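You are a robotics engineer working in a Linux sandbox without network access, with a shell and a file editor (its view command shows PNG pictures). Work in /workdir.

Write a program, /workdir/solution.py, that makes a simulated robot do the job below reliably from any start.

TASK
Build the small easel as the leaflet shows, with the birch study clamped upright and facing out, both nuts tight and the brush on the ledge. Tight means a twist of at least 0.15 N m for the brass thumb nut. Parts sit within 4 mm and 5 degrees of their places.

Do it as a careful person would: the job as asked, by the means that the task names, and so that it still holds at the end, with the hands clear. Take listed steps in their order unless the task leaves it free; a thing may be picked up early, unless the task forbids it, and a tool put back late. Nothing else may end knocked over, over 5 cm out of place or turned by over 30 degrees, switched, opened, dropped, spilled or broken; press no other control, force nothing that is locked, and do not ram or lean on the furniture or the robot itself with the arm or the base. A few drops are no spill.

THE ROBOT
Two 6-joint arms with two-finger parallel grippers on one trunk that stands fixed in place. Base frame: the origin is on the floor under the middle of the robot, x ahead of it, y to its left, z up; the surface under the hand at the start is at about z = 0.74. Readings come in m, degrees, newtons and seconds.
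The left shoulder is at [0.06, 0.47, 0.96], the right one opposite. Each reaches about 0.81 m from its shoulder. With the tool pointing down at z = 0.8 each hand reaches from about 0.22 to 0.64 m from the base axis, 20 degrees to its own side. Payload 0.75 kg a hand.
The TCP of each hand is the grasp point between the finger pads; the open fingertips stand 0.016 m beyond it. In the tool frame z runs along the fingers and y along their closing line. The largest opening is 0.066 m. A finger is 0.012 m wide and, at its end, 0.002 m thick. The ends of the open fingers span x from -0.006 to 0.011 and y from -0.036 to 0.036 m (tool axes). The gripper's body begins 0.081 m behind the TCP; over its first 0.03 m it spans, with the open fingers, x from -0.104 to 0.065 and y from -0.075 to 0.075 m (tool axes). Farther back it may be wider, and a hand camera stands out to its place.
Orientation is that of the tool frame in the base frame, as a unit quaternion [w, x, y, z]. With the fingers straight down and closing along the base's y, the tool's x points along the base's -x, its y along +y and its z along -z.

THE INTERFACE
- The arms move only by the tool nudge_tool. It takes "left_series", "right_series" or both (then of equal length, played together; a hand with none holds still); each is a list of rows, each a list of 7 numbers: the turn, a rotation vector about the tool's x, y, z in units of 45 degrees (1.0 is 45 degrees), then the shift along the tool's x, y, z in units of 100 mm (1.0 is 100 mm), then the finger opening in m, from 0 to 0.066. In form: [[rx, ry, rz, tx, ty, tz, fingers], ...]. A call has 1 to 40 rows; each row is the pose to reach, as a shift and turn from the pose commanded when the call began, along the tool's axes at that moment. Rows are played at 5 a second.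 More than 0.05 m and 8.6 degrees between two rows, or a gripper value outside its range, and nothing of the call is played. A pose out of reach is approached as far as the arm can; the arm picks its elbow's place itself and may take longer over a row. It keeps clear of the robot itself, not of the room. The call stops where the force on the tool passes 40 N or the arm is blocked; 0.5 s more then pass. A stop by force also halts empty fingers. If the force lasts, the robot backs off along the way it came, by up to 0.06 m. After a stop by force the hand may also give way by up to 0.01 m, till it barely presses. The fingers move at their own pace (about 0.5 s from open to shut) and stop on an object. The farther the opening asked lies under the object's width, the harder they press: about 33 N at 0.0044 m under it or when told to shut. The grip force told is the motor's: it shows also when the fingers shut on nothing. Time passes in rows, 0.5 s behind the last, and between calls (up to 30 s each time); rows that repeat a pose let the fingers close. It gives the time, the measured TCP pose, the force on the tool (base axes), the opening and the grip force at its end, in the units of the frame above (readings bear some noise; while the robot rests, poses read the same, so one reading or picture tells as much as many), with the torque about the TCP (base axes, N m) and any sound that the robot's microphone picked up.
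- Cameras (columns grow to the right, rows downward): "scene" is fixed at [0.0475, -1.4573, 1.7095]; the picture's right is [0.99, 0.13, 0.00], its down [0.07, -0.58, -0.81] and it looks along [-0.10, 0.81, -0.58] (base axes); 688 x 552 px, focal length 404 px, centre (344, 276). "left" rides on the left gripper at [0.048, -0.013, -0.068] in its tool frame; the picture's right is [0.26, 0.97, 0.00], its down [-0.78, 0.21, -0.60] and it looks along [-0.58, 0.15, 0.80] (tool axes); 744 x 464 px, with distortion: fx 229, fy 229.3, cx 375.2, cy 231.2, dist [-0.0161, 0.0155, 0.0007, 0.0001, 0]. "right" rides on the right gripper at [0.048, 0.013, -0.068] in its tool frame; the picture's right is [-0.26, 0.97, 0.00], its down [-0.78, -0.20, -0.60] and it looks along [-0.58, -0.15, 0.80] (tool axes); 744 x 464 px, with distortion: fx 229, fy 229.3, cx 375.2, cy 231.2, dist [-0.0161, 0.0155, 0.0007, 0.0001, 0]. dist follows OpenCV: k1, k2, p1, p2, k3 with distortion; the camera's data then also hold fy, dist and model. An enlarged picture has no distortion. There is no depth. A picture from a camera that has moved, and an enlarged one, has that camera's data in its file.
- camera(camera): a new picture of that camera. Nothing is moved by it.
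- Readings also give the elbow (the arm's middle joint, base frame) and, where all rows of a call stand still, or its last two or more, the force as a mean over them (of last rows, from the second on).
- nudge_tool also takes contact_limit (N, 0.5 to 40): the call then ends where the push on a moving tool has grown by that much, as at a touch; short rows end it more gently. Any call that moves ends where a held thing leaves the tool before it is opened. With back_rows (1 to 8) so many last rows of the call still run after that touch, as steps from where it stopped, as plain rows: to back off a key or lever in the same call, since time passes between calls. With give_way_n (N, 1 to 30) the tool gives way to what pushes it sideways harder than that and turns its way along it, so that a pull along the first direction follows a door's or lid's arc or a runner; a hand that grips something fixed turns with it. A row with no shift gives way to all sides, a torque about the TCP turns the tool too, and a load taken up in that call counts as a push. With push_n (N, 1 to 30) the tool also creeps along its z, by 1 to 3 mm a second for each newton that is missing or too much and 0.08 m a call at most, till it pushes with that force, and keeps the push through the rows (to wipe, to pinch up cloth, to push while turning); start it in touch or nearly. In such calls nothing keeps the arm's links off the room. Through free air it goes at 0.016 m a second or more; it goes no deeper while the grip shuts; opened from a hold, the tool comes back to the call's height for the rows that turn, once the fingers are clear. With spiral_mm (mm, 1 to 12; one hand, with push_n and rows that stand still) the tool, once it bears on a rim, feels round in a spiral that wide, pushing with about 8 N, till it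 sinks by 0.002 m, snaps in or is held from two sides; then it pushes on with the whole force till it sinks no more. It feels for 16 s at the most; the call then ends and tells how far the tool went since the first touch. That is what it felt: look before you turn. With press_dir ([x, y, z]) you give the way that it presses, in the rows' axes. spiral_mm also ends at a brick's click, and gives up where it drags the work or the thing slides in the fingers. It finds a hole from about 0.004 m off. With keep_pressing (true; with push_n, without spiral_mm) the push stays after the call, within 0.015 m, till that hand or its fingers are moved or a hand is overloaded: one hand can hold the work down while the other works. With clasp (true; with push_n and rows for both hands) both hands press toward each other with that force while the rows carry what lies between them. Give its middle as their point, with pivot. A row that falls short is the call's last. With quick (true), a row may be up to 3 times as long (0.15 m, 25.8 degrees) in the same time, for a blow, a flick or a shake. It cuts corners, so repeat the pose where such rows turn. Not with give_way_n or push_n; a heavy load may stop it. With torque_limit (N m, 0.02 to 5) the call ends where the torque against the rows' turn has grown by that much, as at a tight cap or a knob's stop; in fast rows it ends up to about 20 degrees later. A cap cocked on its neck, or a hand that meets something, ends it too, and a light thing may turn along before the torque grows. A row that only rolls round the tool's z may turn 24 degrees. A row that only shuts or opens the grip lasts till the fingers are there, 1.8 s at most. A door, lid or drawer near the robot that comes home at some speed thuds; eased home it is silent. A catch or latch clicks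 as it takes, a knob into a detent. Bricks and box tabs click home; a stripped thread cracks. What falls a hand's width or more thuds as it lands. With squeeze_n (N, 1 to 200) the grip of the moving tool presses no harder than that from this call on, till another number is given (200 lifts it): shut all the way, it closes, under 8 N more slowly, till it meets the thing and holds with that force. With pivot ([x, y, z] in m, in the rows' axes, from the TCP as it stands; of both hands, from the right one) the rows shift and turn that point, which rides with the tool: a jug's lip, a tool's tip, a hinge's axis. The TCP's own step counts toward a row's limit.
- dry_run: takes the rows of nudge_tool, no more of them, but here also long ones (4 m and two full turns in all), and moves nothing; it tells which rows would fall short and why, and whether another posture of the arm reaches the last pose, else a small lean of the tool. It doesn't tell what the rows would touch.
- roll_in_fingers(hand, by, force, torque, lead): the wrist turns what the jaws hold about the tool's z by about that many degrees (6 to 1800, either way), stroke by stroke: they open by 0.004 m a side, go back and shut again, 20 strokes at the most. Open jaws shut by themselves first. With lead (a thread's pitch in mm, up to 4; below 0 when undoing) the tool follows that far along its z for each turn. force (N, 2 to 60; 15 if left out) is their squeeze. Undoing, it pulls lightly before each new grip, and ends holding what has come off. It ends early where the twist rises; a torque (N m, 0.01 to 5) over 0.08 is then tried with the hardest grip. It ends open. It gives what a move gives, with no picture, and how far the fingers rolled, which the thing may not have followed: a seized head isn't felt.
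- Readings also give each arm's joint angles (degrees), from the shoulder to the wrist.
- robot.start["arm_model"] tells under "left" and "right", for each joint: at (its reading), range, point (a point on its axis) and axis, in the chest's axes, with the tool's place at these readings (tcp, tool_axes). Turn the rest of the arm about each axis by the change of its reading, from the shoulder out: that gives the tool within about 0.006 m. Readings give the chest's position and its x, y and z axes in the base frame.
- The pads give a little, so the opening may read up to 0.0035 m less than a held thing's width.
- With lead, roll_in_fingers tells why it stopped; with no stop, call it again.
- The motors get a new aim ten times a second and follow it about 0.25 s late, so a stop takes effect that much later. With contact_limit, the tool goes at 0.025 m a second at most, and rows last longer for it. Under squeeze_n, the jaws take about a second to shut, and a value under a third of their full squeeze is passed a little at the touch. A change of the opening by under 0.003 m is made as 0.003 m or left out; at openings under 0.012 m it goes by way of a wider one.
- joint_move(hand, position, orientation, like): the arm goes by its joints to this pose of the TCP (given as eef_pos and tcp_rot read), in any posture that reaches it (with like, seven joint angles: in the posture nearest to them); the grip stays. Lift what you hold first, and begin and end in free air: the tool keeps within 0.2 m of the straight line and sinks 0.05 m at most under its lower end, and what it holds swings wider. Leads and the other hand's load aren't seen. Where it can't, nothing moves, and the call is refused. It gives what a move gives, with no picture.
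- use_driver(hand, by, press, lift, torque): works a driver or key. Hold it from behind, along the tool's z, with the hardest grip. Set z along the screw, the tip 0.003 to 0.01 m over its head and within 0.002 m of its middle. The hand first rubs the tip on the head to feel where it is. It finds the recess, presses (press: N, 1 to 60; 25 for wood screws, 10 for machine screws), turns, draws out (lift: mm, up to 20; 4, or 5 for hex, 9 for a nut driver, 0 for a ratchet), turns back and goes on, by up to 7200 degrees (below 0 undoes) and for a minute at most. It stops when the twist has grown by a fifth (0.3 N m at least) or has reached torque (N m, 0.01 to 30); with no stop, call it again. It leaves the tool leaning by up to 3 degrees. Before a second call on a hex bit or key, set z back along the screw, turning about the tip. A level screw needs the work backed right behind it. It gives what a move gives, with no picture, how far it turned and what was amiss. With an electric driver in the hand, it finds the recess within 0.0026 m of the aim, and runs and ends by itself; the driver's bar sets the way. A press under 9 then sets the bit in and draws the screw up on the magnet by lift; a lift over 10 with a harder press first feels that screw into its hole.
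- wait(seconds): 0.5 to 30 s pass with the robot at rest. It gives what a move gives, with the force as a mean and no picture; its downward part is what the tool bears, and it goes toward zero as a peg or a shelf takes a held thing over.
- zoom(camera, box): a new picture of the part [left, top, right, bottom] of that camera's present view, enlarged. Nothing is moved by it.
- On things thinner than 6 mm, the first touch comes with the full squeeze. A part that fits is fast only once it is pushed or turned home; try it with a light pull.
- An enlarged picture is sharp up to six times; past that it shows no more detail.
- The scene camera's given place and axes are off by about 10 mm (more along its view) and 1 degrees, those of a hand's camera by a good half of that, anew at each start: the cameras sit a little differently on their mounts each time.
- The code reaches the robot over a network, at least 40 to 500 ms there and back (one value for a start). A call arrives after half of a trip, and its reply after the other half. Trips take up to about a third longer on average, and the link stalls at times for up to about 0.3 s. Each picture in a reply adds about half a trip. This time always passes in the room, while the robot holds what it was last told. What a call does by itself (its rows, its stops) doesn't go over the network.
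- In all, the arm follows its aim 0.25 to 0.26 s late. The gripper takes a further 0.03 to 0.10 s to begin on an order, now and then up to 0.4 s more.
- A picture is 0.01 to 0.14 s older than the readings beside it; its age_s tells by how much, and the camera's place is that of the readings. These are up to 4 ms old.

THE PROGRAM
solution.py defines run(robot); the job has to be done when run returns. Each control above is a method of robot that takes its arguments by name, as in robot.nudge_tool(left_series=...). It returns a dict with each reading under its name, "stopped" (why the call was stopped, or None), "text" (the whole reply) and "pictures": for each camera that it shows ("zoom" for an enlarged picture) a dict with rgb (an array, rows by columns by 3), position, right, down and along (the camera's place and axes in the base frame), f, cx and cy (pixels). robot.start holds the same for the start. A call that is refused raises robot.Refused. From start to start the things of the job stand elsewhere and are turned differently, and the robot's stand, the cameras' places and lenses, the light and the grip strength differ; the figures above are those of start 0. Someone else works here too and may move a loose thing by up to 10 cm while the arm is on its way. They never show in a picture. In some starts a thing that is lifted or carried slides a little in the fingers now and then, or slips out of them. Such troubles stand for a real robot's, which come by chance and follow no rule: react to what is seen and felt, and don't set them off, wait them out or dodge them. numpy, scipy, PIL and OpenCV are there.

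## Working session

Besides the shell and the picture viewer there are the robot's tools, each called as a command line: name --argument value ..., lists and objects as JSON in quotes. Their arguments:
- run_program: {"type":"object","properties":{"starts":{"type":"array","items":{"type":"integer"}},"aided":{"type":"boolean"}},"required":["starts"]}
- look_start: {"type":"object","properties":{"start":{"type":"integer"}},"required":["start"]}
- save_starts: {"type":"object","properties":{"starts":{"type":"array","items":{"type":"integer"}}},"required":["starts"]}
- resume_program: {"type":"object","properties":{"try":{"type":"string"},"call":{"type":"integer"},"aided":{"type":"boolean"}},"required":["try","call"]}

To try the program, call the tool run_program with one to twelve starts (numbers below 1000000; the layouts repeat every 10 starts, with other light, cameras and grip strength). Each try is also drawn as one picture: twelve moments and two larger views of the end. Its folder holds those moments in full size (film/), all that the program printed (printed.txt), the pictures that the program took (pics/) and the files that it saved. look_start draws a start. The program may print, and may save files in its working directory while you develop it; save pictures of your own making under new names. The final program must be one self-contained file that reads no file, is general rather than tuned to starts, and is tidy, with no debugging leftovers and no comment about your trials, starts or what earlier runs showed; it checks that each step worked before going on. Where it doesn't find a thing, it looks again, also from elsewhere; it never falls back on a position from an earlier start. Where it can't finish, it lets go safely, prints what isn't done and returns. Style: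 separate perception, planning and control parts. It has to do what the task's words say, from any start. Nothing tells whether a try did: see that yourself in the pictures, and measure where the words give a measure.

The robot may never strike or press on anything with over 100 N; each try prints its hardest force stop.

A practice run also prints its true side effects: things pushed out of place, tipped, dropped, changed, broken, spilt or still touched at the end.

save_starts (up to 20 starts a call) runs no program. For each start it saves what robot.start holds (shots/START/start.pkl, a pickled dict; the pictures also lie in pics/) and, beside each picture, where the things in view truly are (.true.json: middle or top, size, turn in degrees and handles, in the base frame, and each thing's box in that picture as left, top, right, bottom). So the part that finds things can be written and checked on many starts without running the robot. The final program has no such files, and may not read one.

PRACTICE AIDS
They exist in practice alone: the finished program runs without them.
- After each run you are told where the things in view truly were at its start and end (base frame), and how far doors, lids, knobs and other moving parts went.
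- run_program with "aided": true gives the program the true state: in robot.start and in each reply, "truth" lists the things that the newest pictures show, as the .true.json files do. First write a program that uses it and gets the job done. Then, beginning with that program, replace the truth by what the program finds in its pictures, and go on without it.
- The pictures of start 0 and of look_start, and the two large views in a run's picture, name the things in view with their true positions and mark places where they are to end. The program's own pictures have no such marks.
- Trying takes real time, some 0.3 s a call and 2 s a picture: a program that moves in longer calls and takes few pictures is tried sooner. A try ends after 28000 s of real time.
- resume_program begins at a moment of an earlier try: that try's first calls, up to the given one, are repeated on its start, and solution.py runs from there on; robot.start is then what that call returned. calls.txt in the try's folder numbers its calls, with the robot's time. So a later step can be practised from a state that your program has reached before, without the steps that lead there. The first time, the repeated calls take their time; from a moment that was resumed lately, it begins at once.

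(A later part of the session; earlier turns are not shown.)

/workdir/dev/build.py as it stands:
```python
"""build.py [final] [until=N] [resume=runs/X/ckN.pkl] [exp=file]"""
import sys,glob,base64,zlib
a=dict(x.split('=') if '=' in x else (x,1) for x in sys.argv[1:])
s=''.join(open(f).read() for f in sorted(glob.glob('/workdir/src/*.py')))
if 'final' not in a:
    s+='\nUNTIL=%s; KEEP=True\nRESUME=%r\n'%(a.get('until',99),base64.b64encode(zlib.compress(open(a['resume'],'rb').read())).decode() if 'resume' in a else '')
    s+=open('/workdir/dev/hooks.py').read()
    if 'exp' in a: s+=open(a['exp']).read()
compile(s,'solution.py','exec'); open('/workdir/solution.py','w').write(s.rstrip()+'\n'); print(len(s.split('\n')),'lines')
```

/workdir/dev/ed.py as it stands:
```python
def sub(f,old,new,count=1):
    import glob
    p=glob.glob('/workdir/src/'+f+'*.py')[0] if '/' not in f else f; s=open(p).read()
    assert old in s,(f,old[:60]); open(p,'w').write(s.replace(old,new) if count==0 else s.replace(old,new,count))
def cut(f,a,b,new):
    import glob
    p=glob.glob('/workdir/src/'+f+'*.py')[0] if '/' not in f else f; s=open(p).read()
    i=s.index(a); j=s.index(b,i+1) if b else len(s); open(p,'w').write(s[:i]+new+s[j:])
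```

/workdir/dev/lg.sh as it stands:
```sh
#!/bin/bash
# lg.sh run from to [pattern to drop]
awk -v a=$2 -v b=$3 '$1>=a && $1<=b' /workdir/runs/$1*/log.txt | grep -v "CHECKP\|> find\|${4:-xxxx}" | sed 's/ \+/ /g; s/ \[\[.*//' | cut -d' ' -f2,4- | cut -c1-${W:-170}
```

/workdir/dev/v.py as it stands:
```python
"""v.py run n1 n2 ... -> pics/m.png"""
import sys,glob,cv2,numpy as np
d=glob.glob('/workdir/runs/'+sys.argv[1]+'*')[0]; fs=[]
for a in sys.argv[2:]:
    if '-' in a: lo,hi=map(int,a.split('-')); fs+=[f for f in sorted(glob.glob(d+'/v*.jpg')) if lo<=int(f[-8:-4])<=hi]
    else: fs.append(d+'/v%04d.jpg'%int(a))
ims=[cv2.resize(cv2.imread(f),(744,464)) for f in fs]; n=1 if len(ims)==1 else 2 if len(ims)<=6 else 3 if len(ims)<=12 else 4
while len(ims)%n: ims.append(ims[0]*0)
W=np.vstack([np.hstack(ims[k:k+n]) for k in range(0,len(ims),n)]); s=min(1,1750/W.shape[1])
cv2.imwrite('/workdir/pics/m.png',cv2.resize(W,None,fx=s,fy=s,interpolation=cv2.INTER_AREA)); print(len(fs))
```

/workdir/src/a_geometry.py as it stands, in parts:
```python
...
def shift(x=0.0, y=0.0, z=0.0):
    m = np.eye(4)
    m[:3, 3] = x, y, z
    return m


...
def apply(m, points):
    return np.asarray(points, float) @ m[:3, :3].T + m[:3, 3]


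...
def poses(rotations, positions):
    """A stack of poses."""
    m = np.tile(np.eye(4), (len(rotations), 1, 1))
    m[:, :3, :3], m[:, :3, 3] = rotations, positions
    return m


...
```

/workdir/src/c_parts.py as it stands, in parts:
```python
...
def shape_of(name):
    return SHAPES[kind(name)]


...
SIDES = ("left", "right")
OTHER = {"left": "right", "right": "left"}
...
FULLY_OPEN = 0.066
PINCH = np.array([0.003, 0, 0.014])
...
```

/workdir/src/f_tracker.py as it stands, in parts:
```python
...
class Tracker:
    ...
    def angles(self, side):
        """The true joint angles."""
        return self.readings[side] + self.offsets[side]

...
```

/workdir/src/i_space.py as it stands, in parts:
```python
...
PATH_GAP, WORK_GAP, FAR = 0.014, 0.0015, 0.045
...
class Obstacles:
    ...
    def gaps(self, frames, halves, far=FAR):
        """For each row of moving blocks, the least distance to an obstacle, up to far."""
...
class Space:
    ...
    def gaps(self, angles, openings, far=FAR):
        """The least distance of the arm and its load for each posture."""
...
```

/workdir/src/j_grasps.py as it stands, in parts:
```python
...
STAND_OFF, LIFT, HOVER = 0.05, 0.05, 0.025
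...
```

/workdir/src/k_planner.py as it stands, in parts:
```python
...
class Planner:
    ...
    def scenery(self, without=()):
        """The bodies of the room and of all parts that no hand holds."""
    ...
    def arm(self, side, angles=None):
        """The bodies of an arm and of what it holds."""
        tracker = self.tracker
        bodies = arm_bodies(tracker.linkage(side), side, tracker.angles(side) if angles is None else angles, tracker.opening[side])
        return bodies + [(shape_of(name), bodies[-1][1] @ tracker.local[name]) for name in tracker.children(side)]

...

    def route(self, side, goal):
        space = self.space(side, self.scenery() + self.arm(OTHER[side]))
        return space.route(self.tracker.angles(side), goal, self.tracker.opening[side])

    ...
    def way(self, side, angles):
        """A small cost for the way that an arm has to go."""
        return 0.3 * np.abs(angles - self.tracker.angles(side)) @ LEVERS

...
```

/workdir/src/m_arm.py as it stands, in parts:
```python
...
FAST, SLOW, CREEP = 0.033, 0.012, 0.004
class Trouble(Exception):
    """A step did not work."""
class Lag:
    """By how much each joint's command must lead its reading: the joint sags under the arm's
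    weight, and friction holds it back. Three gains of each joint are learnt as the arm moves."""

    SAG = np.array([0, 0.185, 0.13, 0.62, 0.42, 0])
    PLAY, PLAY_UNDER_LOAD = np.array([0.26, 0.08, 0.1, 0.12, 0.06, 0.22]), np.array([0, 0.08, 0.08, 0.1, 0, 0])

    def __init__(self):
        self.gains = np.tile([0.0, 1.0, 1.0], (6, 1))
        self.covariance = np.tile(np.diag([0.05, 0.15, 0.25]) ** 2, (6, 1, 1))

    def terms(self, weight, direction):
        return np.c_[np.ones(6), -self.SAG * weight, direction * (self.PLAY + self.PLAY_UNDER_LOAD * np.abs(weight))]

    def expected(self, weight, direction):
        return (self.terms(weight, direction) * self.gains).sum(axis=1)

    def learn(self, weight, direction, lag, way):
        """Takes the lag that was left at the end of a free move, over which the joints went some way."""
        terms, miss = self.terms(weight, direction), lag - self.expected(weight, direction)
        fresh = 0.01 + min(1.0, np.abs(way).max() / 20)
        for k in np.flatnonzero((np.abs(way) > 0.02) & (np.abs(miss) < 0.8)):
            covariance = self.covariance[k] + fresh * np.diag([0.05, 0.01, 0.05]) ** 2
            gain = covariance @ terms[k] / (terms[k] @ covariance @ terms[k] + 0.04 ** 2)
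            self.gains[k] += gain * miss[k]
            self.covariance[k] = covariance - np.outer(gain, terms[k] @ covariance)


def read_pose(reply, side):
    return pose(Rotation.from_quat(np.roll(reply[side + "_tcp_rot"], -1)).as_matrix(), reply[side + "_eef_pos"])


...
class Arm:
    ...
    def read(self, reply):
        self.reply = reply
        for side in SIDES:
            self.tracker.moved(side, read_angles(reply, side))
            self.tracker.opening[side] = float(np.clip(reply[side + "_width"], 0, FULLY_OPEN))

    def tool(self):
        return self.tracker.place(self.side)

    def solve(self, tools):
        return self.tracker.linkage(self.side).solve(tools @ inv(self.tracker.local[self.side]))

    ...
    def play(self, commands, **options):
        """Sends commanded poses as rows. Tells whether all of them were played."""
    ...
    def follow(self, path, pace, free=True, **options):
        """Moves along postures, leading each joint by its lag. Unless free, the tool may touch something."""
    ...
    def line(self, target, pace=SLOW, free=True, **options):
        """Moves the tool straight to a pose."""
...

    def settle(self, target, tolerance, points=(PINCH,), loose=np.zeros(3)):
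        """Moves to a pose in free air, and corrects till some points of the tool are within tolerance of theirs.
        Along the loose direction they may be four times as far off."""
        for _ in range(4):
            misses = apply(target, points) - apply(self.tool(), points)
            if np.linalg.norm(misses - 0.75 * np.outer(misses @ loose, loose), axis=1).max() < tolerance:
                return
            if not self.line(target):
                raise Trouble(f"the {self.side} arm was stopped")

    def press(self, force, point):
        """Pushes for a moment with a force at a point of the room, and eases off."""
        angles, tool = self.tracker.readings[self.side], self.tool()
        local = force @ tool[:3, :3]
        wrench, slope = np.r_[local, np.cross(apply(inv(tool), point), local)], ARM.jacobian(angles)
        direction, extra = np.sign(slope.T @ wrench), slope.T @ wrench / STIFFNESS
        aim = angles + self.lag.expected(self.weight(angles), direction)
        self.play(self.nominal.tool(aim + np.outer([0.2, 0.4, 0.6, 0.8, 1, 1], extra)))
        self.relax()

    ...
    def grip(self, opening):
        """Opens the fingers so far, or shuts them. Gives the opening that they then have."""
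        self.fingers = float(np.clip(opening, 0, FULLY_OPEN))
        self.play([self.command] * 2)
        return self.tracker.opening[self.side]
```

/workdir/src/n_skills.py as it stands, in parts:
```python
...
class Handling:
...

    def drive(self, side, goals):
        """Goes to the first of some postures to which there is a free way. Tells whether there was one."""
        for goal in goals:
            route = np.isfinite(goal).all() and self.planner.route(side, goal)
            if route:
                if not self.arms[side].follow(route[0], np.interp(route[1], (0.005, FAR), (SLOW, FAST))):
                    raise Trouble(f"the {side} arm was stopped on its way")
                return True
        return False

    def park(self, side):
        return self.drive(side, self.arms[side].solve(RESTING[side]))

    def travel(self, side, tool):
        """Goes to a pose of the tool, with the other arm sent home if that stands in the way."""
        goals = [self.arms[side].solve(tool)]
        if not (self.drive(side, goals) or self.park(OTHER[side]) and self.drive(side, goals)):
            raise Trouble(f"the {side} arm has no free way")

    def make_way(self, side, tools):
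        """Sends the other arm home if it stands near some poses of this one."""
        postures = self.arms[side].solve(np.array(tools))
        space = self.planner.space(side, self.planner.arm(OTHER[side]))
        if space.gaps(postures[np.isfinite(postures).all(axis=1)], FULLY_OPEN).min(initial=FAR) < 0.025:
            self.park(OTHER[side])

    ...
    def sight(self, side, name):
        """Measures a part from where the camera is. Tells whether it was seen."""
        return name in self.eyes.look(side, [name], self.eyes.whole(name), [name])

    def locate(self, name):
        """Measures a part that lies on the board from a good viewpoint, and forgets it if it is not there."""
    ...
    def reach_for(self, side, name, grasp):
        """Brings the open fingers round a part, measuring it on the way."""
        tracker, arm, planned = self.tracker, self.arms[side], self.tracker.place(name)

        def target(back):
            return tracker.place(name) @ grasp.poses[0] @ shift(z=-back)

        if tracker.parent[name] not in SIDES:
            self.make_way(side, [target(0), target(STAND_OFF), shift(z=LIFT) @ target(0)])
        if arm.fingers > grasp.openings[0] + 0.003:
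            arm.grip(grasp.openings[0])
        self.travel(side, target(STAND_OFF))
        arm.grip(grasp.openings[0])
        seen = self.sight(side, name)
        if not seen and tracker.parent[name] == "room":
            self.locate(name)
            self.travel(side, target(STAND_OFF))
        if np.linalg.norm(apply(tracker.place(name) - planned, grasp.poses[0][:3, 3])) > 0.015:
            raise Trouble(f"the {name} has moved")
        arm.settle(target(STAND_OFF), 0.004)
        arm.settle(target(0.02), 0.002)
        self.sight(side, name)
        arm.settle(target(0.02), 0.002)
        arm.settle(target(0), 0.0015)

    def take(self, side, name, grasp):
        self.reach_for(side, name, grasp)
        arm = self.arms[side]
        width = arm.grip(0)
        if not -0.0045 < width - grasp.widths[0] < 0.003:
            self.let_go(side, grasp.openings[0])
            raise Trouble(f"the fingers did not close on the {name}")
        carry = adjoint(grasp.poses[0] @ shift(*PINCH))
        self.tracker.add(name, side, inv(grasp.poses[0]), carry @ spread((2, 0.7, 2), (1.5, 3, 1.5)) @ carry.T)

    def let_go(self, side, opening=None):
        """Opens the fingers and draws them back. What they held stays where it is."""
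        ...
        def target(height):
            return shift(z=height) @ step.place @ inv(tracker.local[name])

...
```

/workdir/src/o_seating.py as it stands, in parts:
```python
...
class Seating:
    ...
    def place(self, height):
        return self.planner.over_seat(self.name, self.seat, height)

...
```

View /workdir/pics/m1.png

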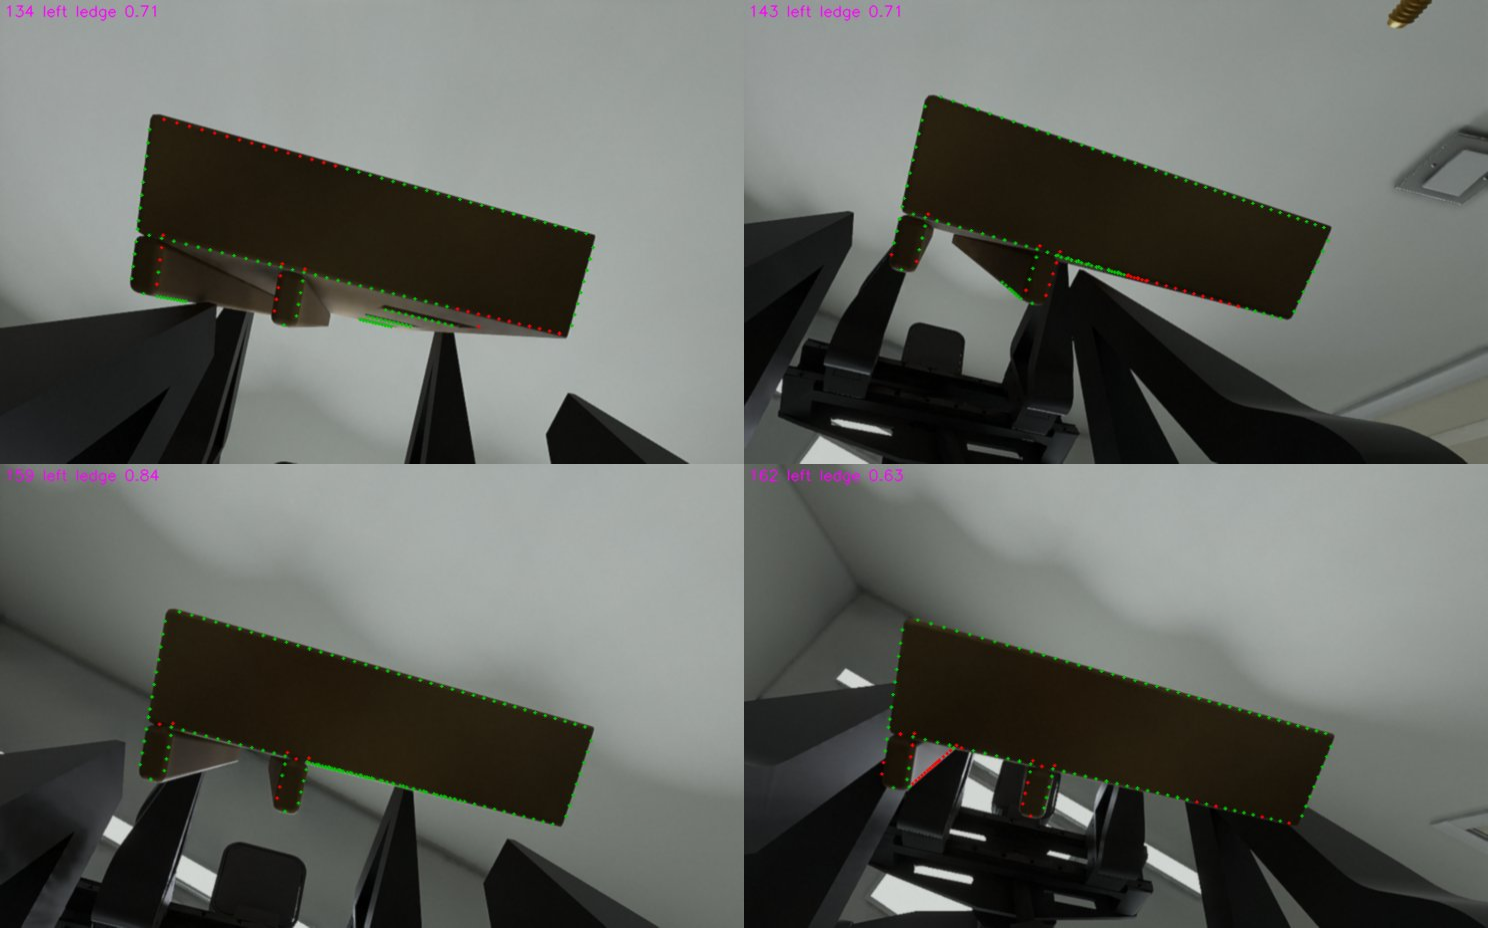

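View /workdir/pics/m.png

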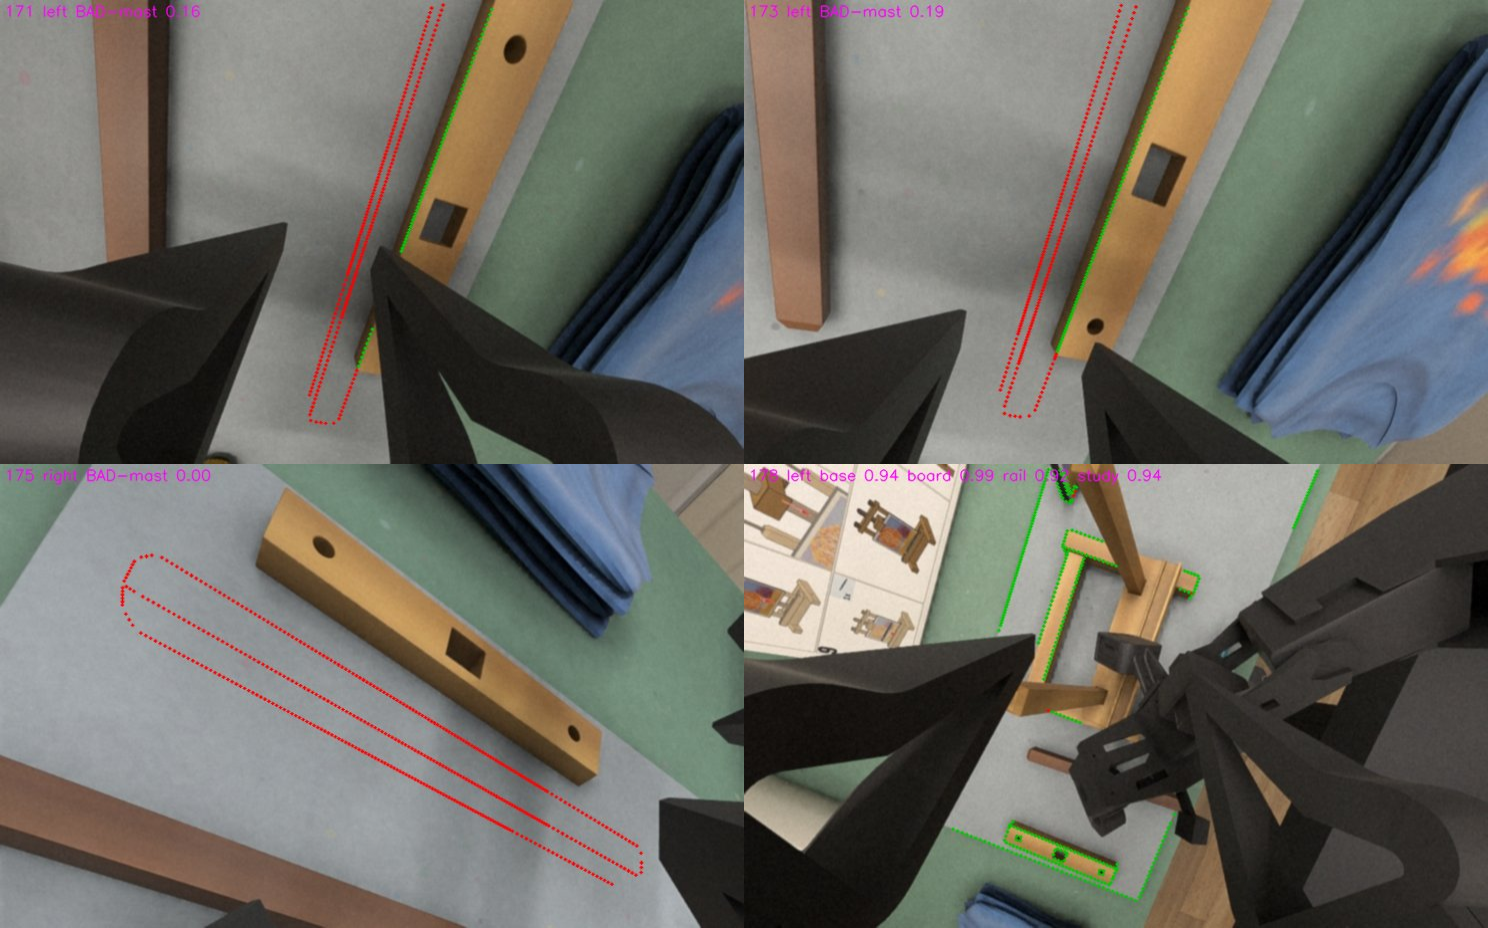

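```bash
cd /workdir; cat dev/ed.py; cp -r src backup/src_1; python - <<'E'
exec(open('dev/ed.py').read())
cut('m_','    SAG = np.array','def read_pose','''    SAG = np.array([0, 0.152, 0.14, 0.75, 0.42, 0])
    PLAY, PLAY_UNDER_LOAD = np.array([0.3, 0.2, 0.15, 0.12, 0.07, 0.27]), np.array([0, 0.065, 0.075, 0.08, 0, 0])
    NOISE = np.array([0.06, 0.13, 0.22, 0.17, 0.16, 0.2])
    USUAL, DOUBT = np.array([0.0, 1.0, 1.0]), np.array([0.05, 0.1, 0.2])

    def __init__(self):
        self.gains = np.tile(self.USUAL, (6, 1))
        self.covariance = np.tile(np.diag(self.DOUBT) ** 2, (6, 1, 1))

    def terms(self, weight, direction):
        return np.c_[np.ones(6), -self.SAG * weight, direction * (self.PLAY + self.PLAY_UNDER_LOAD * np.abs(weight))]

    def expected(self, weight, direction):
        return (self.terms(weight, direction) * self.gains).sum(axis=1)

    def learn(self, weight, direction, lag, way):
        """Takes the lag that was left at the end of a free move, over which the joints went some way."""
        terms = self.terms(weight, direction)
        miss = np.clip(lag - self.expected(weight, direction), -2 * self.NOISE, 2 * self.NOISE)
        for k in np.flatnonzero(np.abs(way) > 0.2):
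            covariance = self.covariance[k] + np.diag(0.1 * self.DOUBT) ** 2
            gain = covariance @ terms[k] / (terms[k] @ covariance @ terms[k] + self.NOISE[k] ** 2)
            self.gains[k] = np.clip(self.gains[k] + gain * miss[k], self.USUAL - 3 * self.DOUBT, self.USUAL + 3 * self.DOUBT)
            self.covariance[k] = covariance - np.outer(gain, terms[k] @ covariance)


''')
cut('m_','    def settle','    def press','''    def settle(self, target, tolerance, points=(PINCH,), loose=np.zeros(3)):
        """Moves to a pose in free air, and corrects till some points of the tool are within tolerance of theirs.
        Along the loose direction they may be four times as far off. Gives how far off they are."""
        for attempt in range(5):
            misses = apply(target, points) - apply(self.tool(), points)
            miss = np.linalg.norm(misses - 0.75 * np.outer(misses @ loose, loose), axis=1).max()
            if miss < tolerance or attempt == 4 or (attempt == 2 and miss > 0.006):
                return miss
            if not self.line(target):
                raise Trouble(f"the {self.side} arm was stopped")

''')
cut('n_','    def drive','    def park','''    def drive(self, side, goals, gap=-0.002):
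        """Goes to the first of some postures that has a gap round it and a free way to it. Tells whether there was one."""
        for goal in goals:
            route = np.isfinite(goal).all() and self.planner.route(side, goal, gap)
            if route:
                if not self.arms[side].follow(route[0], np.interp(route[1], (0.005, FAR), (SLOW, FAST))):
                    raise Trouble(f"the {side} arm was stopped on its way")
                return True
        return False

''')
sub('k_','''    def route(self, side, goal):
        space = self.space(side, self.scenery() + self.arm(OTHER[side]))
        return space.route(self.tracker.angles(side), goal, self.tracker.opening[side])''','''    def route(self, side, goal, gap=-0.002):
        space, opening = self.space(side, self.scenery() + self.arm(OTHER[side])), self.tracker.opening[side]
        return space.route(self.tracker.angles(side), goal, opening) if space.gaps(goal[None], opening)[0] > gap else None''')
cut('n_','        if tracker.parent[name] not in SIDES:\n            self.make_way','    def take','''        if tracker.parent[name] not in SIDES:
            self.make_way(side, [target(0), target(STAND_OFF), shift(z=LIFT) @ target(0)])
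        if arm.fingers > opening + 0.003:
            arm.grip(opening)
        tight = self.planner.space(side, [(shape_of(name), planned)]).gaps(arm.solve(target(STAND_OFF)[None]), opening)[0] < PATH_GAP
        if tight or tracker.parent[name] in SIDES:
            if self.drive(side, arm.solve(np.array([target(back) for back in (0.1, 0.08, 0.12)])), PATH_GAP):
                arm.grip(opening)
                self.sight(side, name)
        self.travel(side, target(STAND_OFF))
        arm.grip(opening)
        if not self.sight(side, name) and tracker.parent[name] == "room":
            self.locate(name)
            self.travel(side, target(STAND_OFF))
        if np.linalg.norm(apply(tracker.place(name) - planned, grasp.poses[0][:3, 3])) > (0.015 if tracker.parent[name] == "room" else 0.03):
            raise Trouble(f"the {name} has moved")
        arm.settle(target(STAND_OFF), 0.004)
        arm.settle(target(0.02), 0.002)
        self.sight(side, name)
        if arm.settle(target(0.02), 0.002) > 0.005 or arm.settle(target(0), 0.0015) > 0.004:
            self.let_go(side, opening)
            raise Trouble(f"the fingers do not get round the {name}")

''')
sub('n_','''        tracker, arm, planned = self.tracker, self.arms[side], self.tracker.place(name)
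''','''        tracker, arm, planned, opening = self.tracker, self.arms[side], self.tracker.place(name), grasp.openings[0]
''')
sub('m_','''        self.fingers = float(np.clip(opening, 0, FULLY_OPEN))
        self.play([self.command] * 2)
''','''        before, self.fingers = self.fingers, float(np.clip(opening, 0, FULLY_OPEN))
        if self.fingers != before:
            self.play([self.command] * 2)
''')
E
grep -n "def sub" -A8 dev/ed.py | head -3; python dev/build.py until=8
```

```text
def sub(f,old,new,count=1):
    import glob
    p=glob.glob('/workdir/src/'+f+'*.py')[0] if '/' not in f else f; s=open(p).read()
    assert old in s,(f,old[:60]); open(p,'w').write(s.replace(old,new) if count==0 else s.replace(old,new,count))
def cut(f,a,b,new):
    import glob
    p=glob.glob('/workdir/src/'+f+'*.py')[0] if '/' not in f else f; s=open(p).read()
    i=s.index(a); j=s.index(b,i+1) if b else len(s); open(p,'w').write(s[:i]+new+s[j:])
1:def sub(f,old,new,count=1):
2-    import glob
3-    p=glob.glob('/workdir/src/'+f+'*.py')[0] if '/' not in f else f; s=open(p).read()
2336 lines
```

run_program --starts '[4,5,8]'

```text
start 4: the program ran to its end; ended at 648 s after 385 calls; force stops 0; side effects: ez rail is still touched; picture: runs/018_start4/film.png
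truly, at the start (base frame, m): easel upright middle [0.475, 0.151, 0.759], turned -92.0 degrees; easel upright middle [0.485, 0.209, 0.759], turned -88.0 degrees; easel mast middle [0.465, 0.257, 0.759], turned -89.0 degrees; easel ledge middle [0.337, -0.31, 0.761], turned -93.0 degrees; birch study middle [0.625, -0.275, 0.813], turned -90.0 degrees; easel clamp block middle [0.572, -0.311, 0.763], turned 15.0 degrees; easel head rail middle [0.443, 0.327, 0.758], turned 178.0 degrees; sable brush middle [0.345, -0.02, 0.765], turned -106.0 degrees; brass thumb nut middle [0.634, 0.204, 0.759], turned -67.0 degrees; brass thumb nut middle [0.661, 0.132, 0.759], turned 148.0 degrees; easel base middle [0.507, -0.02, 0.774], turned -90.0 degrees; easel work board middle [0.49, -0.02, 0.759], turned -90.0 degrees; folded painting t-shirt middle [0.47, 0.515, 0.771], turned -89.0 degrees; folded painting t-shirt middle [0.48, 0.519, 0.75], turned -91.0 degrees
truly, at the end (base frame, m): easel upright middle [0.501, -0.09, 0.878], turned -90.0 degrees; easel upright middle [0.5, 0.05, 0.878], turned -90.0 degrees; easel mast middle [0.503, -0.02, 0.887], turned -90.0 degrees; easel ledge middle [0.471, -0.02, 0.807], turned -90.0 degrees; birch study middle [0.484, -0.02, 0.872], turned -90.0 degrees; easel clamp block middle [0.513, -0.02, 0.934], turned -90.0 degrees; easel head rail middle [0.305, 0.425, 1.044], turned 180.0 degrees; sable brush middle [0.345, -0.02, 0.765], turned -102.0 degrees; brass thumb nut middle [0.634, 0.204, 0.759], turned -67.0 degrees; brass thumb nut middle [0.661, 0.132, 0.759], turned 148.0 degrees; easel base middle [0.507, -0.02, 0.774], turned -90.0 degrees; easel work board middle [0.49, -0.02, 0.759], turned -90.0 degrees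; folded painting t-shirt middle [0.47, 0.515, 0.771], turned -89.0 degrees; folded painting t-shirt middle [0.48, 0.519, 0.75], turned -91.0 degrees
Trouble: the study has moved
Trouble: the rail has moved
Trouble: the rail has moved
Trouble: the rail has moved
Trouble: the rail has moved
Trouble: the rail has moved
Trouble: the rail has moved
Trouble: the rail has moved
Trouble: the rail has moved
Trouble: the rail has moved
Trouble: the rail has moved
Trouble: the rail has moved
Not done: the rail is not fitted
calls 385 clock 648.2 real 793 cpu 69

start 5: the program ran to its end; ended at 619 s after 341 calls; force stops 0; side effects: ez upright0 is still touched; picture: runs/018_start5/film.png
truly, at the start (base frame, m): easel upright middle [0.425, 0.051, 0.759], turned -92.0 degrees; easel upright middle [0.435, 0.109, 0.759], turned -88.0 degrees; easel mast middle [0.415, 0.157, 0.759], turned -89.0 degrees; easel ledge middle [0.405, -0.334, 0.761], turned 1.0 degrees; birch study middle [0.575, -0.375, 0.813], turned -90.0 degrees; easel clamp block middle [0.339, -0.421, 0.763], turned 13.0 degrees; easel head rail middle [0.476, 0.202, 0.758], turned 178.0 degrees; sable brush middle [0.295, -0.12, 0.765], turned -104.0 degrees; brass thumb nut middle [0.582, 0.014, 0.759], turned 165.0 degrees; brass thumb nut middle [0.325, 0.214, 0.759], turned 86.0 degrees; easel base middle [0.457, -0.12, 0.774], turned -90.0 degrees; easel work board middle [0.44, -0.12, 0.759], turned -90.0 degrees; folded painting t-shirt middle [0.42, 0.415, 0.771], turned -89.0 degrees; folded painting t-shirt middle [0.43, 0.419, 0.75], turned -91.0 degrees
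truly, at the end (base frame, m): easel upright middle [0.374, -0.055, 1.001], turned 157.0 degrees; easel upright middle [0.566, -0.05, 0.778], turned -90.0 degrees; easel mast middle [0.415, 0.157, 0.759], turned -89.0 degrees; easel ledge middle [0.405, -0.334, 0.761], turned 1.0 degrees; birch study middle [0.575, -0.375, 0.813], turned -90.0 degrees; easel clamp block middle [0.339, -0.421, 0.763], turned 13.0 degrees; easel head rail middle [0.476, 0.202, 0.758], turned 178.0 degrees; sable brush middle [0.295, -0.12, 0.765], turned -108.0 degrees; brass thumb nut middle [0.582, 0.014, 0.759], turned 165.0 degrees; brass thumb nut middle [0.325, 0.214, 0.759], turned 86.0 degrees; easel base middle [0.457, -0.12, 0.774], turned -90.0 degrees; easel work board middle [0.44, -0.12, 0.759], turned -90.0 degrees
Trouble: the upright 1 cannot be lined up
Trouble: the upright 1 cannot be lined up
Trouble: the upright 1 cannot be lined up
Trouble: the upright 1 cannot be lined up
Trouble: the upright 1 cannot be lined up
Trouble: the upright 1 cannot be lined up
Trouble: the upright 1 cannot be lined up
Trouble: the right arm has no free way
Trouble: the left arm has no free way
Trouble: the left arm has no free way
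Trouble: the left arm has no free way
Trouble: the left arm has no free way
Trouble: the left arm has no free way
Trouble: the left arm has no free way
Trouble: the left arm has no free way
Trouble: the left arm has no free way
Trouble: the left arm has no free way
Trouble: the left arm has no free way
Not done: the upright 2 is not fitted
calls 341 clock 619.0 real 782 cpu 130

start 8: the program ran to its end; ended at 637 s after 382 calls; force stops 0; side effects: ez study is still touched; picture: runs/018_start8/film.png
truly, at the start (base frame, m): easel upright middle [0.475, 0.151, 0.759], turned -92.0 degrees; easel upright middle [0.485, 0.209, 0.759], turned -88.0 degrees; easel mast middle [0.465, 0.257, 0.759], turned -89.0 degrees; easel ledge middle [0.405, -0.228, 0.761], turned -17.0 degrees; birch study middle [0.625, -0.275, 0.813], turned -90.0 degrees; easel clamp block middle [0.519, -0.344, 0.763], turned 127.0 degrees; easel head rail middle [0.45, 0.332, 0.758], turned -162.0 degrees; sable brush middle [0.345, -0.02, 0.765], turned -107.0 degrees; brass thumb nut middle [0.659, 0.143, 0.759], turned 126.0 degrees; brass thumb nut middle [0.569, 0.324, 0.759], turned -157.0 degrees; easel base middle [0.507, -0.02, 0.774], turned -90.0 degrees; easel work board middle [0.49, -0.02, 0.759], turned -90.0 degrees; folded painting t-shirt middle [0.47, 0.515, 0.771], turned -89.0 degrees; folded painting t-shirt middle [0.48, 0.519, 0.75], turned -91.0 degrees
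truly, at the end (base frame, m): easel upright middle [0.465, -0.092, 0.878], turned -94.0 degrees; easel upright middle [0.474, 0.048, 0.878], turned -94.0 degrees; easel mast middle [0.472, -0.022, 0.887], turned -94.0 degrees; easel ledge middle [0.44, -0.02, 0.807], turned -94.0 degrees; birch study middle [0.481, 0.041, 1.096], turned -94.0 degrees; easel clamp block middle [0.469, -0.345, 0.763], turned 123.0 degrees; easel head rail middle [0.448, 0.331, 0.758], turned -166.0 degrees; sable brush middle [0.316, -0.011, 0.765], turned -106.0 degrees; brass thumb nut middle [0.641, 0.129, 0.759], turned 122.0 degrees; brass thumb nut middle [0.566, 0.314, 0.759], turned -162.0 degrees; easel base middle [0.477, -0.022, 0.774], turned -94.0 degrees; easel work board middle [0.46, -0.022, 0.759], turned -94.0 degrees
Trouble: the right arm has no free way
Trouble: the right arm was stopped on its way
Trouble: the fingers do not get round the study
Trouble: the fingers did not close on the study
Trouble: the fingers did not close on the study
Trouble: the fingers did not close on the study
Trouble: the fingers did not close on the study
Trouble: the fingers did not close on the study
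Trouble: the study has moved
Not done: the study is not fitted
calls 382 clock 636.0 real 728 cpu 47
```

```bash
cd /workdir; W=170 dev/lg.sh 018_start5 20 110
```

```text
20 see 19 right upright 2 0.98/353
23 see 22 right clamp 0.81/303
23 see 23 right nut 1 0.84/112
24 move left 120mm err [-0.2 -1.1 -0.6] 0.2deg F [-2.8 1.8 -1.8] w 66.0
26 see 25 left base 0.83/264 board 0.95/172 study 0.83/124 mast 0.86/116 upright 1 0.86/103 upright 2 0.84/73 clamp 0.67/16
27 see 26 left ledge 0.87/1076
28 see 27 left rail 0.98/413
29 see 28 left brush 0.96/128
29 see 29 left nut 2 0.91/110
29 STEP 1
29 PLAN upright 1 [left,pinch[ 0. 0. 125.] z[1. 0. 0.] y[0. 1. 0.],seat 0.4] [ -71. 58. 59. 89. 68. -115.]
29 > reach_for left upright 1 pinch[ 0. 0. 125.] z[1. 0. 0.] y[0. 1. 0.]
30 grip left 31.0 -> 30.9 0.1
31 move left 251mm err [ 0.5 -0.2 1.9] 0.2deg F [1.4 0. 1.9] w 30.9
31 grip left 31.0 -> 30.9 0.0
32 see 32 left upright 1 0.64/198
33 move left 4mm err [-0.1 0.4 0.5] 0.1deg F [-4.2 4.1 0.8] w 30.9
34 move left 30mm err [-1.2 0.4 -0.2] 0.2deg F [-0.6 0.1 0.6] w 30.9
35 see 35 left BAD-upright 1 0.37/165
36 move left 20mm err [-0.5 0. 0.6] 0.1deg F [ 0.1 -0.6 1.4] w 30.9
37 grip left 0.0 -> 17.0 24.4
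38 move left 50mm err [-1. 0.6 -1.8] 0.3deg F [-0.2 0.5 -2. ] w 17.0
39 see 39 left base 0.76/63 upright 1 0.61/148
39 PLAN upright 1 [left,pinch[ 0.6 0.2 124.8] z[ 1. -0. -0.] y[-0. 1. -0.],seat 0.2] [ -71. 58. 60. 87. 67. -115.]
40 move left 200mm err [-0.4 -0.8 1.5] 0.4deg F [-1.4 3.1 1.1] w 17.0
40 > watch right [ 0.4 -0.1 0.8] [upright 1,base]
41 move right 175mm err [0.4 1.3 2.6] 0.4deg F [ 0.9 -0.5 0.6] w 66.0
42 see 42 left BAD-upright 1 0.48/132
43 see 43 right base 0.89/264 upright 1 0.59/271
43 * upright 1 offs [-4. -2.6 55.4] turn [-0.7 1.7 -0.9] doubt 1.57 pinch [ 0.3 0.1 124.8] z [57.3 0.8 0.1]
43 > line_up 0.0350
44 move left 21mm err [ 0.4 -0.1 0.3] 0.3deg F [-1.9 3.8 1. ] w 17.0
45 move left 1mm err [-0.1 -0.8 -0.3] 0.2deg F [ 4. -7.7 -3.1] w 17.0
46 move left 1mm err [-0.1 1.2 0.7] 0.2deg F [ 0.1 -1.3 -2.3] w 17.0
47 move left 1mm err [ 0.1 0.5 -0.5] 0.2deg F [-1.7 6.4 0.7] w 17.0
48 see 48 left BAD-upright 1 0.47/135
49 see 49 right base 0.74/369 BAD-upright 1 0.14/156
49 * upright 1 offs [ 0.2 0.5 34.6] turn [-0.1 0. 0.3] doubt 1.61 pinch [ 0.2 0.1 124.8] z [57.3 0.7 0.2]
49 > watch right [ 0.4 -0.1 0.8] [upright 1,base]
50 move right 62mm err [ 0.2 -0. 1.6] 0.2deg F [0.4 0.4 1.8] w 66.0
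51 see 51 left BAD-upright 1 0.48/133
52 see 52 right base 0.69/330 BAD-upright 1 0.09/135
52 * upright 1 offs [-0.1 -0.2 33.9] turn [-0.1 0.1 0.3] doubt 1.61 pinch [ 0.2 0.1 124.7] z [57.3 0.7 0.2]
52 > watch right [ 0.4 -0.1 0.8] [upright 1,base]
54 move right 33mm err [-0.7 0.4 -0.9] 0.4deg F [ 5. 3. -0.8] w 66.0
55 move left 2mm err [ 0.2 0.1 -0.4] 0.2deg F [ 2.6 -8.1 -3. ] w 17.0
56 see 56 left BAD-upright 1 0.46/135
57 see 57 right base 0.70/327 BAD-upright 1 0.16/143
57 * upright 1 offs [ 0.2 0.4 34.6] turn [ 0.2 0. -0. ] doubt 1.62 pinch [ 0.2 0.1 124.7] z [57.3 0.6 0.1]
57 > watch right [ 0.4 -0.1 0.8] [upright 1,base]
58 move right 82mm err [ 0.7 0.3 -0.3] 0.1deg F [ 3.7 1.6 -2.1] w 66.0
59 move left 1mm err [0.7 0.5 0.5] 0.1deg F [-2.4 3.4 0. ] w 17.0
60 see 60 left BAD-upright 1 0.48/125
61 see 61 right base 0.83/579 BAD-upright 1 0.27/197
61 * upright 1 offs [ 0.5 0.6 35.6] turn [ 0.1 0. -0. ] doubt 1.62 pinch [ 0.2 0.1 124.7] z [57.3 0.7 0.1]
61 > watch right [ 0.4 -0.1 0.8] [upright 1,base]
62 move right 119mm err [-0.1 -0.3 0.2] 0.3deg F [-2. 0.3 2.4] w 66.0
63 see 63 left BAD-upright 1 0.49/135
64 see 64 right base 0.77/535 BAD-upright 1 0.37/217
64 * upright 1 offs [-0.1 -0.1 35.4] turn [ 0. -0.1 -0.2] doubt 1.62 pinch [ 0.3 0.1 124.8] z [57.3 0.7 0.1]
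64 > watch right [ 0.4 -0.1 0.8] [upright 1,base]
66 move right 59mm err [-0.1 -0.2 -0.2] 0.3deg F [-0.1 0.7 -2.5] w 66.0
67 move left 2mm err [-0.2 -0.7 -0. ] 0.2deg F [0.5 1.5 0.3] w 17.0
68 see 68 left BAD-upright 1 0.49/134
69 see 69 right base 0.72/485 BAD-upright 1 0.44/220
69 * upright 1 offs [-0.2 -0.9 34.9] turn [-0. -0. -0.2] doubt 1.62 pinch [ 0.3 0.1 124.8] z [57.3 0.7 0.1]
69 > watch right [ 0.4 -0.1 0.8] [upright 1,base]
70 move right 140mm err [ 0.1 -0.4 -0.8] 0.4deg F [-6.4 -3.6 -1. ] w 66.0
71 move left 1mm err [ 0.6 1.5 -1.1] 0.6deg F [ 2.2 -5.9 -3.3] w 17.0
72 move left 2mm err [ 0. 1.1 -0.4] 0.4deg F [ 1.6 -3.3 -2.2] w 17.0
73 move left 1mm err [ 0.4 0.7 -0.3] 0.1deg F [-2.8 7.3 1.3] w 17.0
74 see 74 left BAD-upright 1 0.49/135
75 see 75 right base 0.84/339 BAD-upright 1 0.45/173
75 * upright 1 offs [ 0.5 0.8 34.7] turn [ 0. -0. 0.1] doubt 1.62 pinch [ 0.3 0.1 124.8] z [57.3 0.7 0.1]
75 > watch right [ 0.4 -0.1 0.8] [upright 1,base]
76 move right 129mm err [ 0.4 -0.3 0.2] 0.2deg F [4.9 3.4 1.7] w 66.0
76 TROUBLE the upright 1 cannot be lined up
76 PLAN upright 1 [left,pinch[ 0.3 0.1 124.8] z[1. 0. 0.] y[-0. 1. -0.],seat 0.3] [ -71. 59. 59. 89. 69. -115.]
76 > park right
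77 move right 334mm err [ 0.8 -0.7 0. ] 0.1deg F [2.5 0.9 1. ] w 66.0
78 move left 19mm err [ 0.7 0.3 -0.5] 0.2deg F [-1.1 -0.9 -3.5] w 17.0
78 > watch right [ 0.4 -0.1 0.8] [upright 1,base]
79 move right 386mm err [-0.2 0.4 0.7] 0.3deg F [ 1.2 -0.5 2.1] w 66.0
80 see 80 left BAD-upright 1 0.50/134
81 see 81 right base 0.87/723 BAD-upright 1 0.24/54
81 * upright 1 offs [ 1.1 -0.5 57.6] turn [-0.3 -0. -0.2] doubt 1.59 pinch [ 0.3 0.1 124.8] z [57.3 0.7 0.1]
81 > line_up 0.0350
82 move left 23mm err [ 0.5 -0.3 -0.4] 0.3deg F [ 0.4 -0.7 1.6] w 17.0
83 see 83 left BAD-upright 1 0.48/136
84 see 84 right base 0.77/518 BAD-upright 1 0.06/104
84 * upright 1 offs [ 0.2 -0.7 34.6] turn [-0.2 0.2 -0.2] doubt 1.62 pinch [ 0.3 0.1 124.8] z [57.3 0.7 0.1]
84 > watch right [ 0.4 -0.1 0.8] [upright 1,base]
85 move right 111mm err [0.9 0.2 0.4] 0.2deg F [0.6 1.3 1.9] w 66.0
86 move left 2mm err [-0.3 -0.1 -1.3] 0.3deg F [-2.2 4.3 0.3] w 17.0
87 move left 1mm err [-0.1 -0.2 0.2] 0.2deg F [-0.3 -0.1 -2.3] w 17.0
88 see 88 left BAD-upright 1 0.48/124
89 see 89 right base 0.80/610 BAD-upright 1 0.36/221
89 * upright 1 offs [-0.1 0.1 35.2] turn [ 0.1 -0. 0.1] doubt 1.62 pinch [ 0.3 0.1 124.8] z [57.3 0.7 0.1]
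89 > watch right [ 0.4 -0.1 0.8] [upright 1,base]
91 move right 133mm err [-1.8 -0.3 -1.5] 0.4deg F [-5.3 -3.1 0.1] w 66.0
92 move left 4mm err [ 0.4 0.5 -1.3] 0.2deg F [ 0.9 -2.6 -1.1] w 17.0
93 move left 1mm err [-0.4 0.5 -1.4] 0.2deg F [ 2.2 -7.6 -2.8] w 17.0
94 see 94 left BAD-upright 1 0.49/135
95 see 95 right base 0.72/263 BAD-upright 1 0.24/153
95 * upright 1 offs [-0.5 0.3 33.5] turn [-0.1 0.2 -0. ] doubt 1.62 pinch [ 0.3 0.1 124.8] z [57.3 0.7 0.1]
95 > watch right [ 0.4 -0.1 0.8] [upright 1,base]
96 move right 17mm err [-1. -0.3 -0.3] 0.2deg F [-5.5 -3.1 0.5] w 66.0
97 see 97 left BAD-upright 1 0.48/134
98 see 98 right base 0.74/422 BAD-upright 1 0.47/196
98 * upright 1 offs [-0.7 0.1 33.8] turn [-0.1 0.2 -0.1] doubt 1.62 pinch [ 0.3 0.1 124.8] z [57.3 0.7 0.1]
98 > watch right [ 0.4 -0.1 0.8] [upright 1,base]
100 move right 61mm err [-0.7 -0.2 -0.9] 0.3deg F [ 0.1 -0.5 1. ] w 66.0
101 move left 2mm err [-0.8 -0.3 -0.4] 0.2deg F [-2.4 7.1 0.7] w 17.0
102 see 102 left BAD-upright 1 0.46/133
103 see 103 right base 0.74/389 BAD-upright 1 0.11/76
103 * upright 1 offs [-0.8 0.2 34.5] turn [0.2 0. 0. ] doubt 1.62 pinch [ 0.3 0.1 124.8] z [57.3 0.7 0.1]
103 > watch right [ 0.4 -0.1 0.8] [upright 1,base]
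104 move right 84mm err [-0.2 0.9 0.8] 0.3deg F [ 3.1 1. -3.2] w 66.0
105 see 105 left BAD-upright 1 0.48/135
106 see 106 right base 0.77/509 BAD-upright 1 0.31/218
106 * upright 1 offs [ 0.9 0. 35.4] turn [ 0.1 -0.1 0.1] doubt 1.62 pinch [ 0.3 0.1 124.8] z [57.3 0.7 0.1]
106 > watch right [ 0.4 -0.1 0.8] [upright 1,base]
107 move right 71mm err [-0.5 -0.6 -0.5] 0.2deg F [ 0.1 -0.9 -2. ] w 66.0
108 move left 1mm err [ 0.5 -0.2 -0.5] 0.2deg F [ 2.4 -7.1 -3.4] w 17.0
109 see 109 left BAD-upright 1 0.49/134
110 see 110 right base 0.85/434 BAD-upright 1 0.26/169
110 * upright 1 offs [ 0.8 -0.1 34.6] turn [ 0. -0.1 0.1] doubt 1.62 pinch [ 0.3 0.1 124.8] z [57.3 0.7 0.1]
110 > watch right [ 0.4 -0.1 0.8] [upright 1,base]
```

```bash
cd /workdir; python dev/v.py 018_start5 32 35 39 43 49 64
```

```text
6
```

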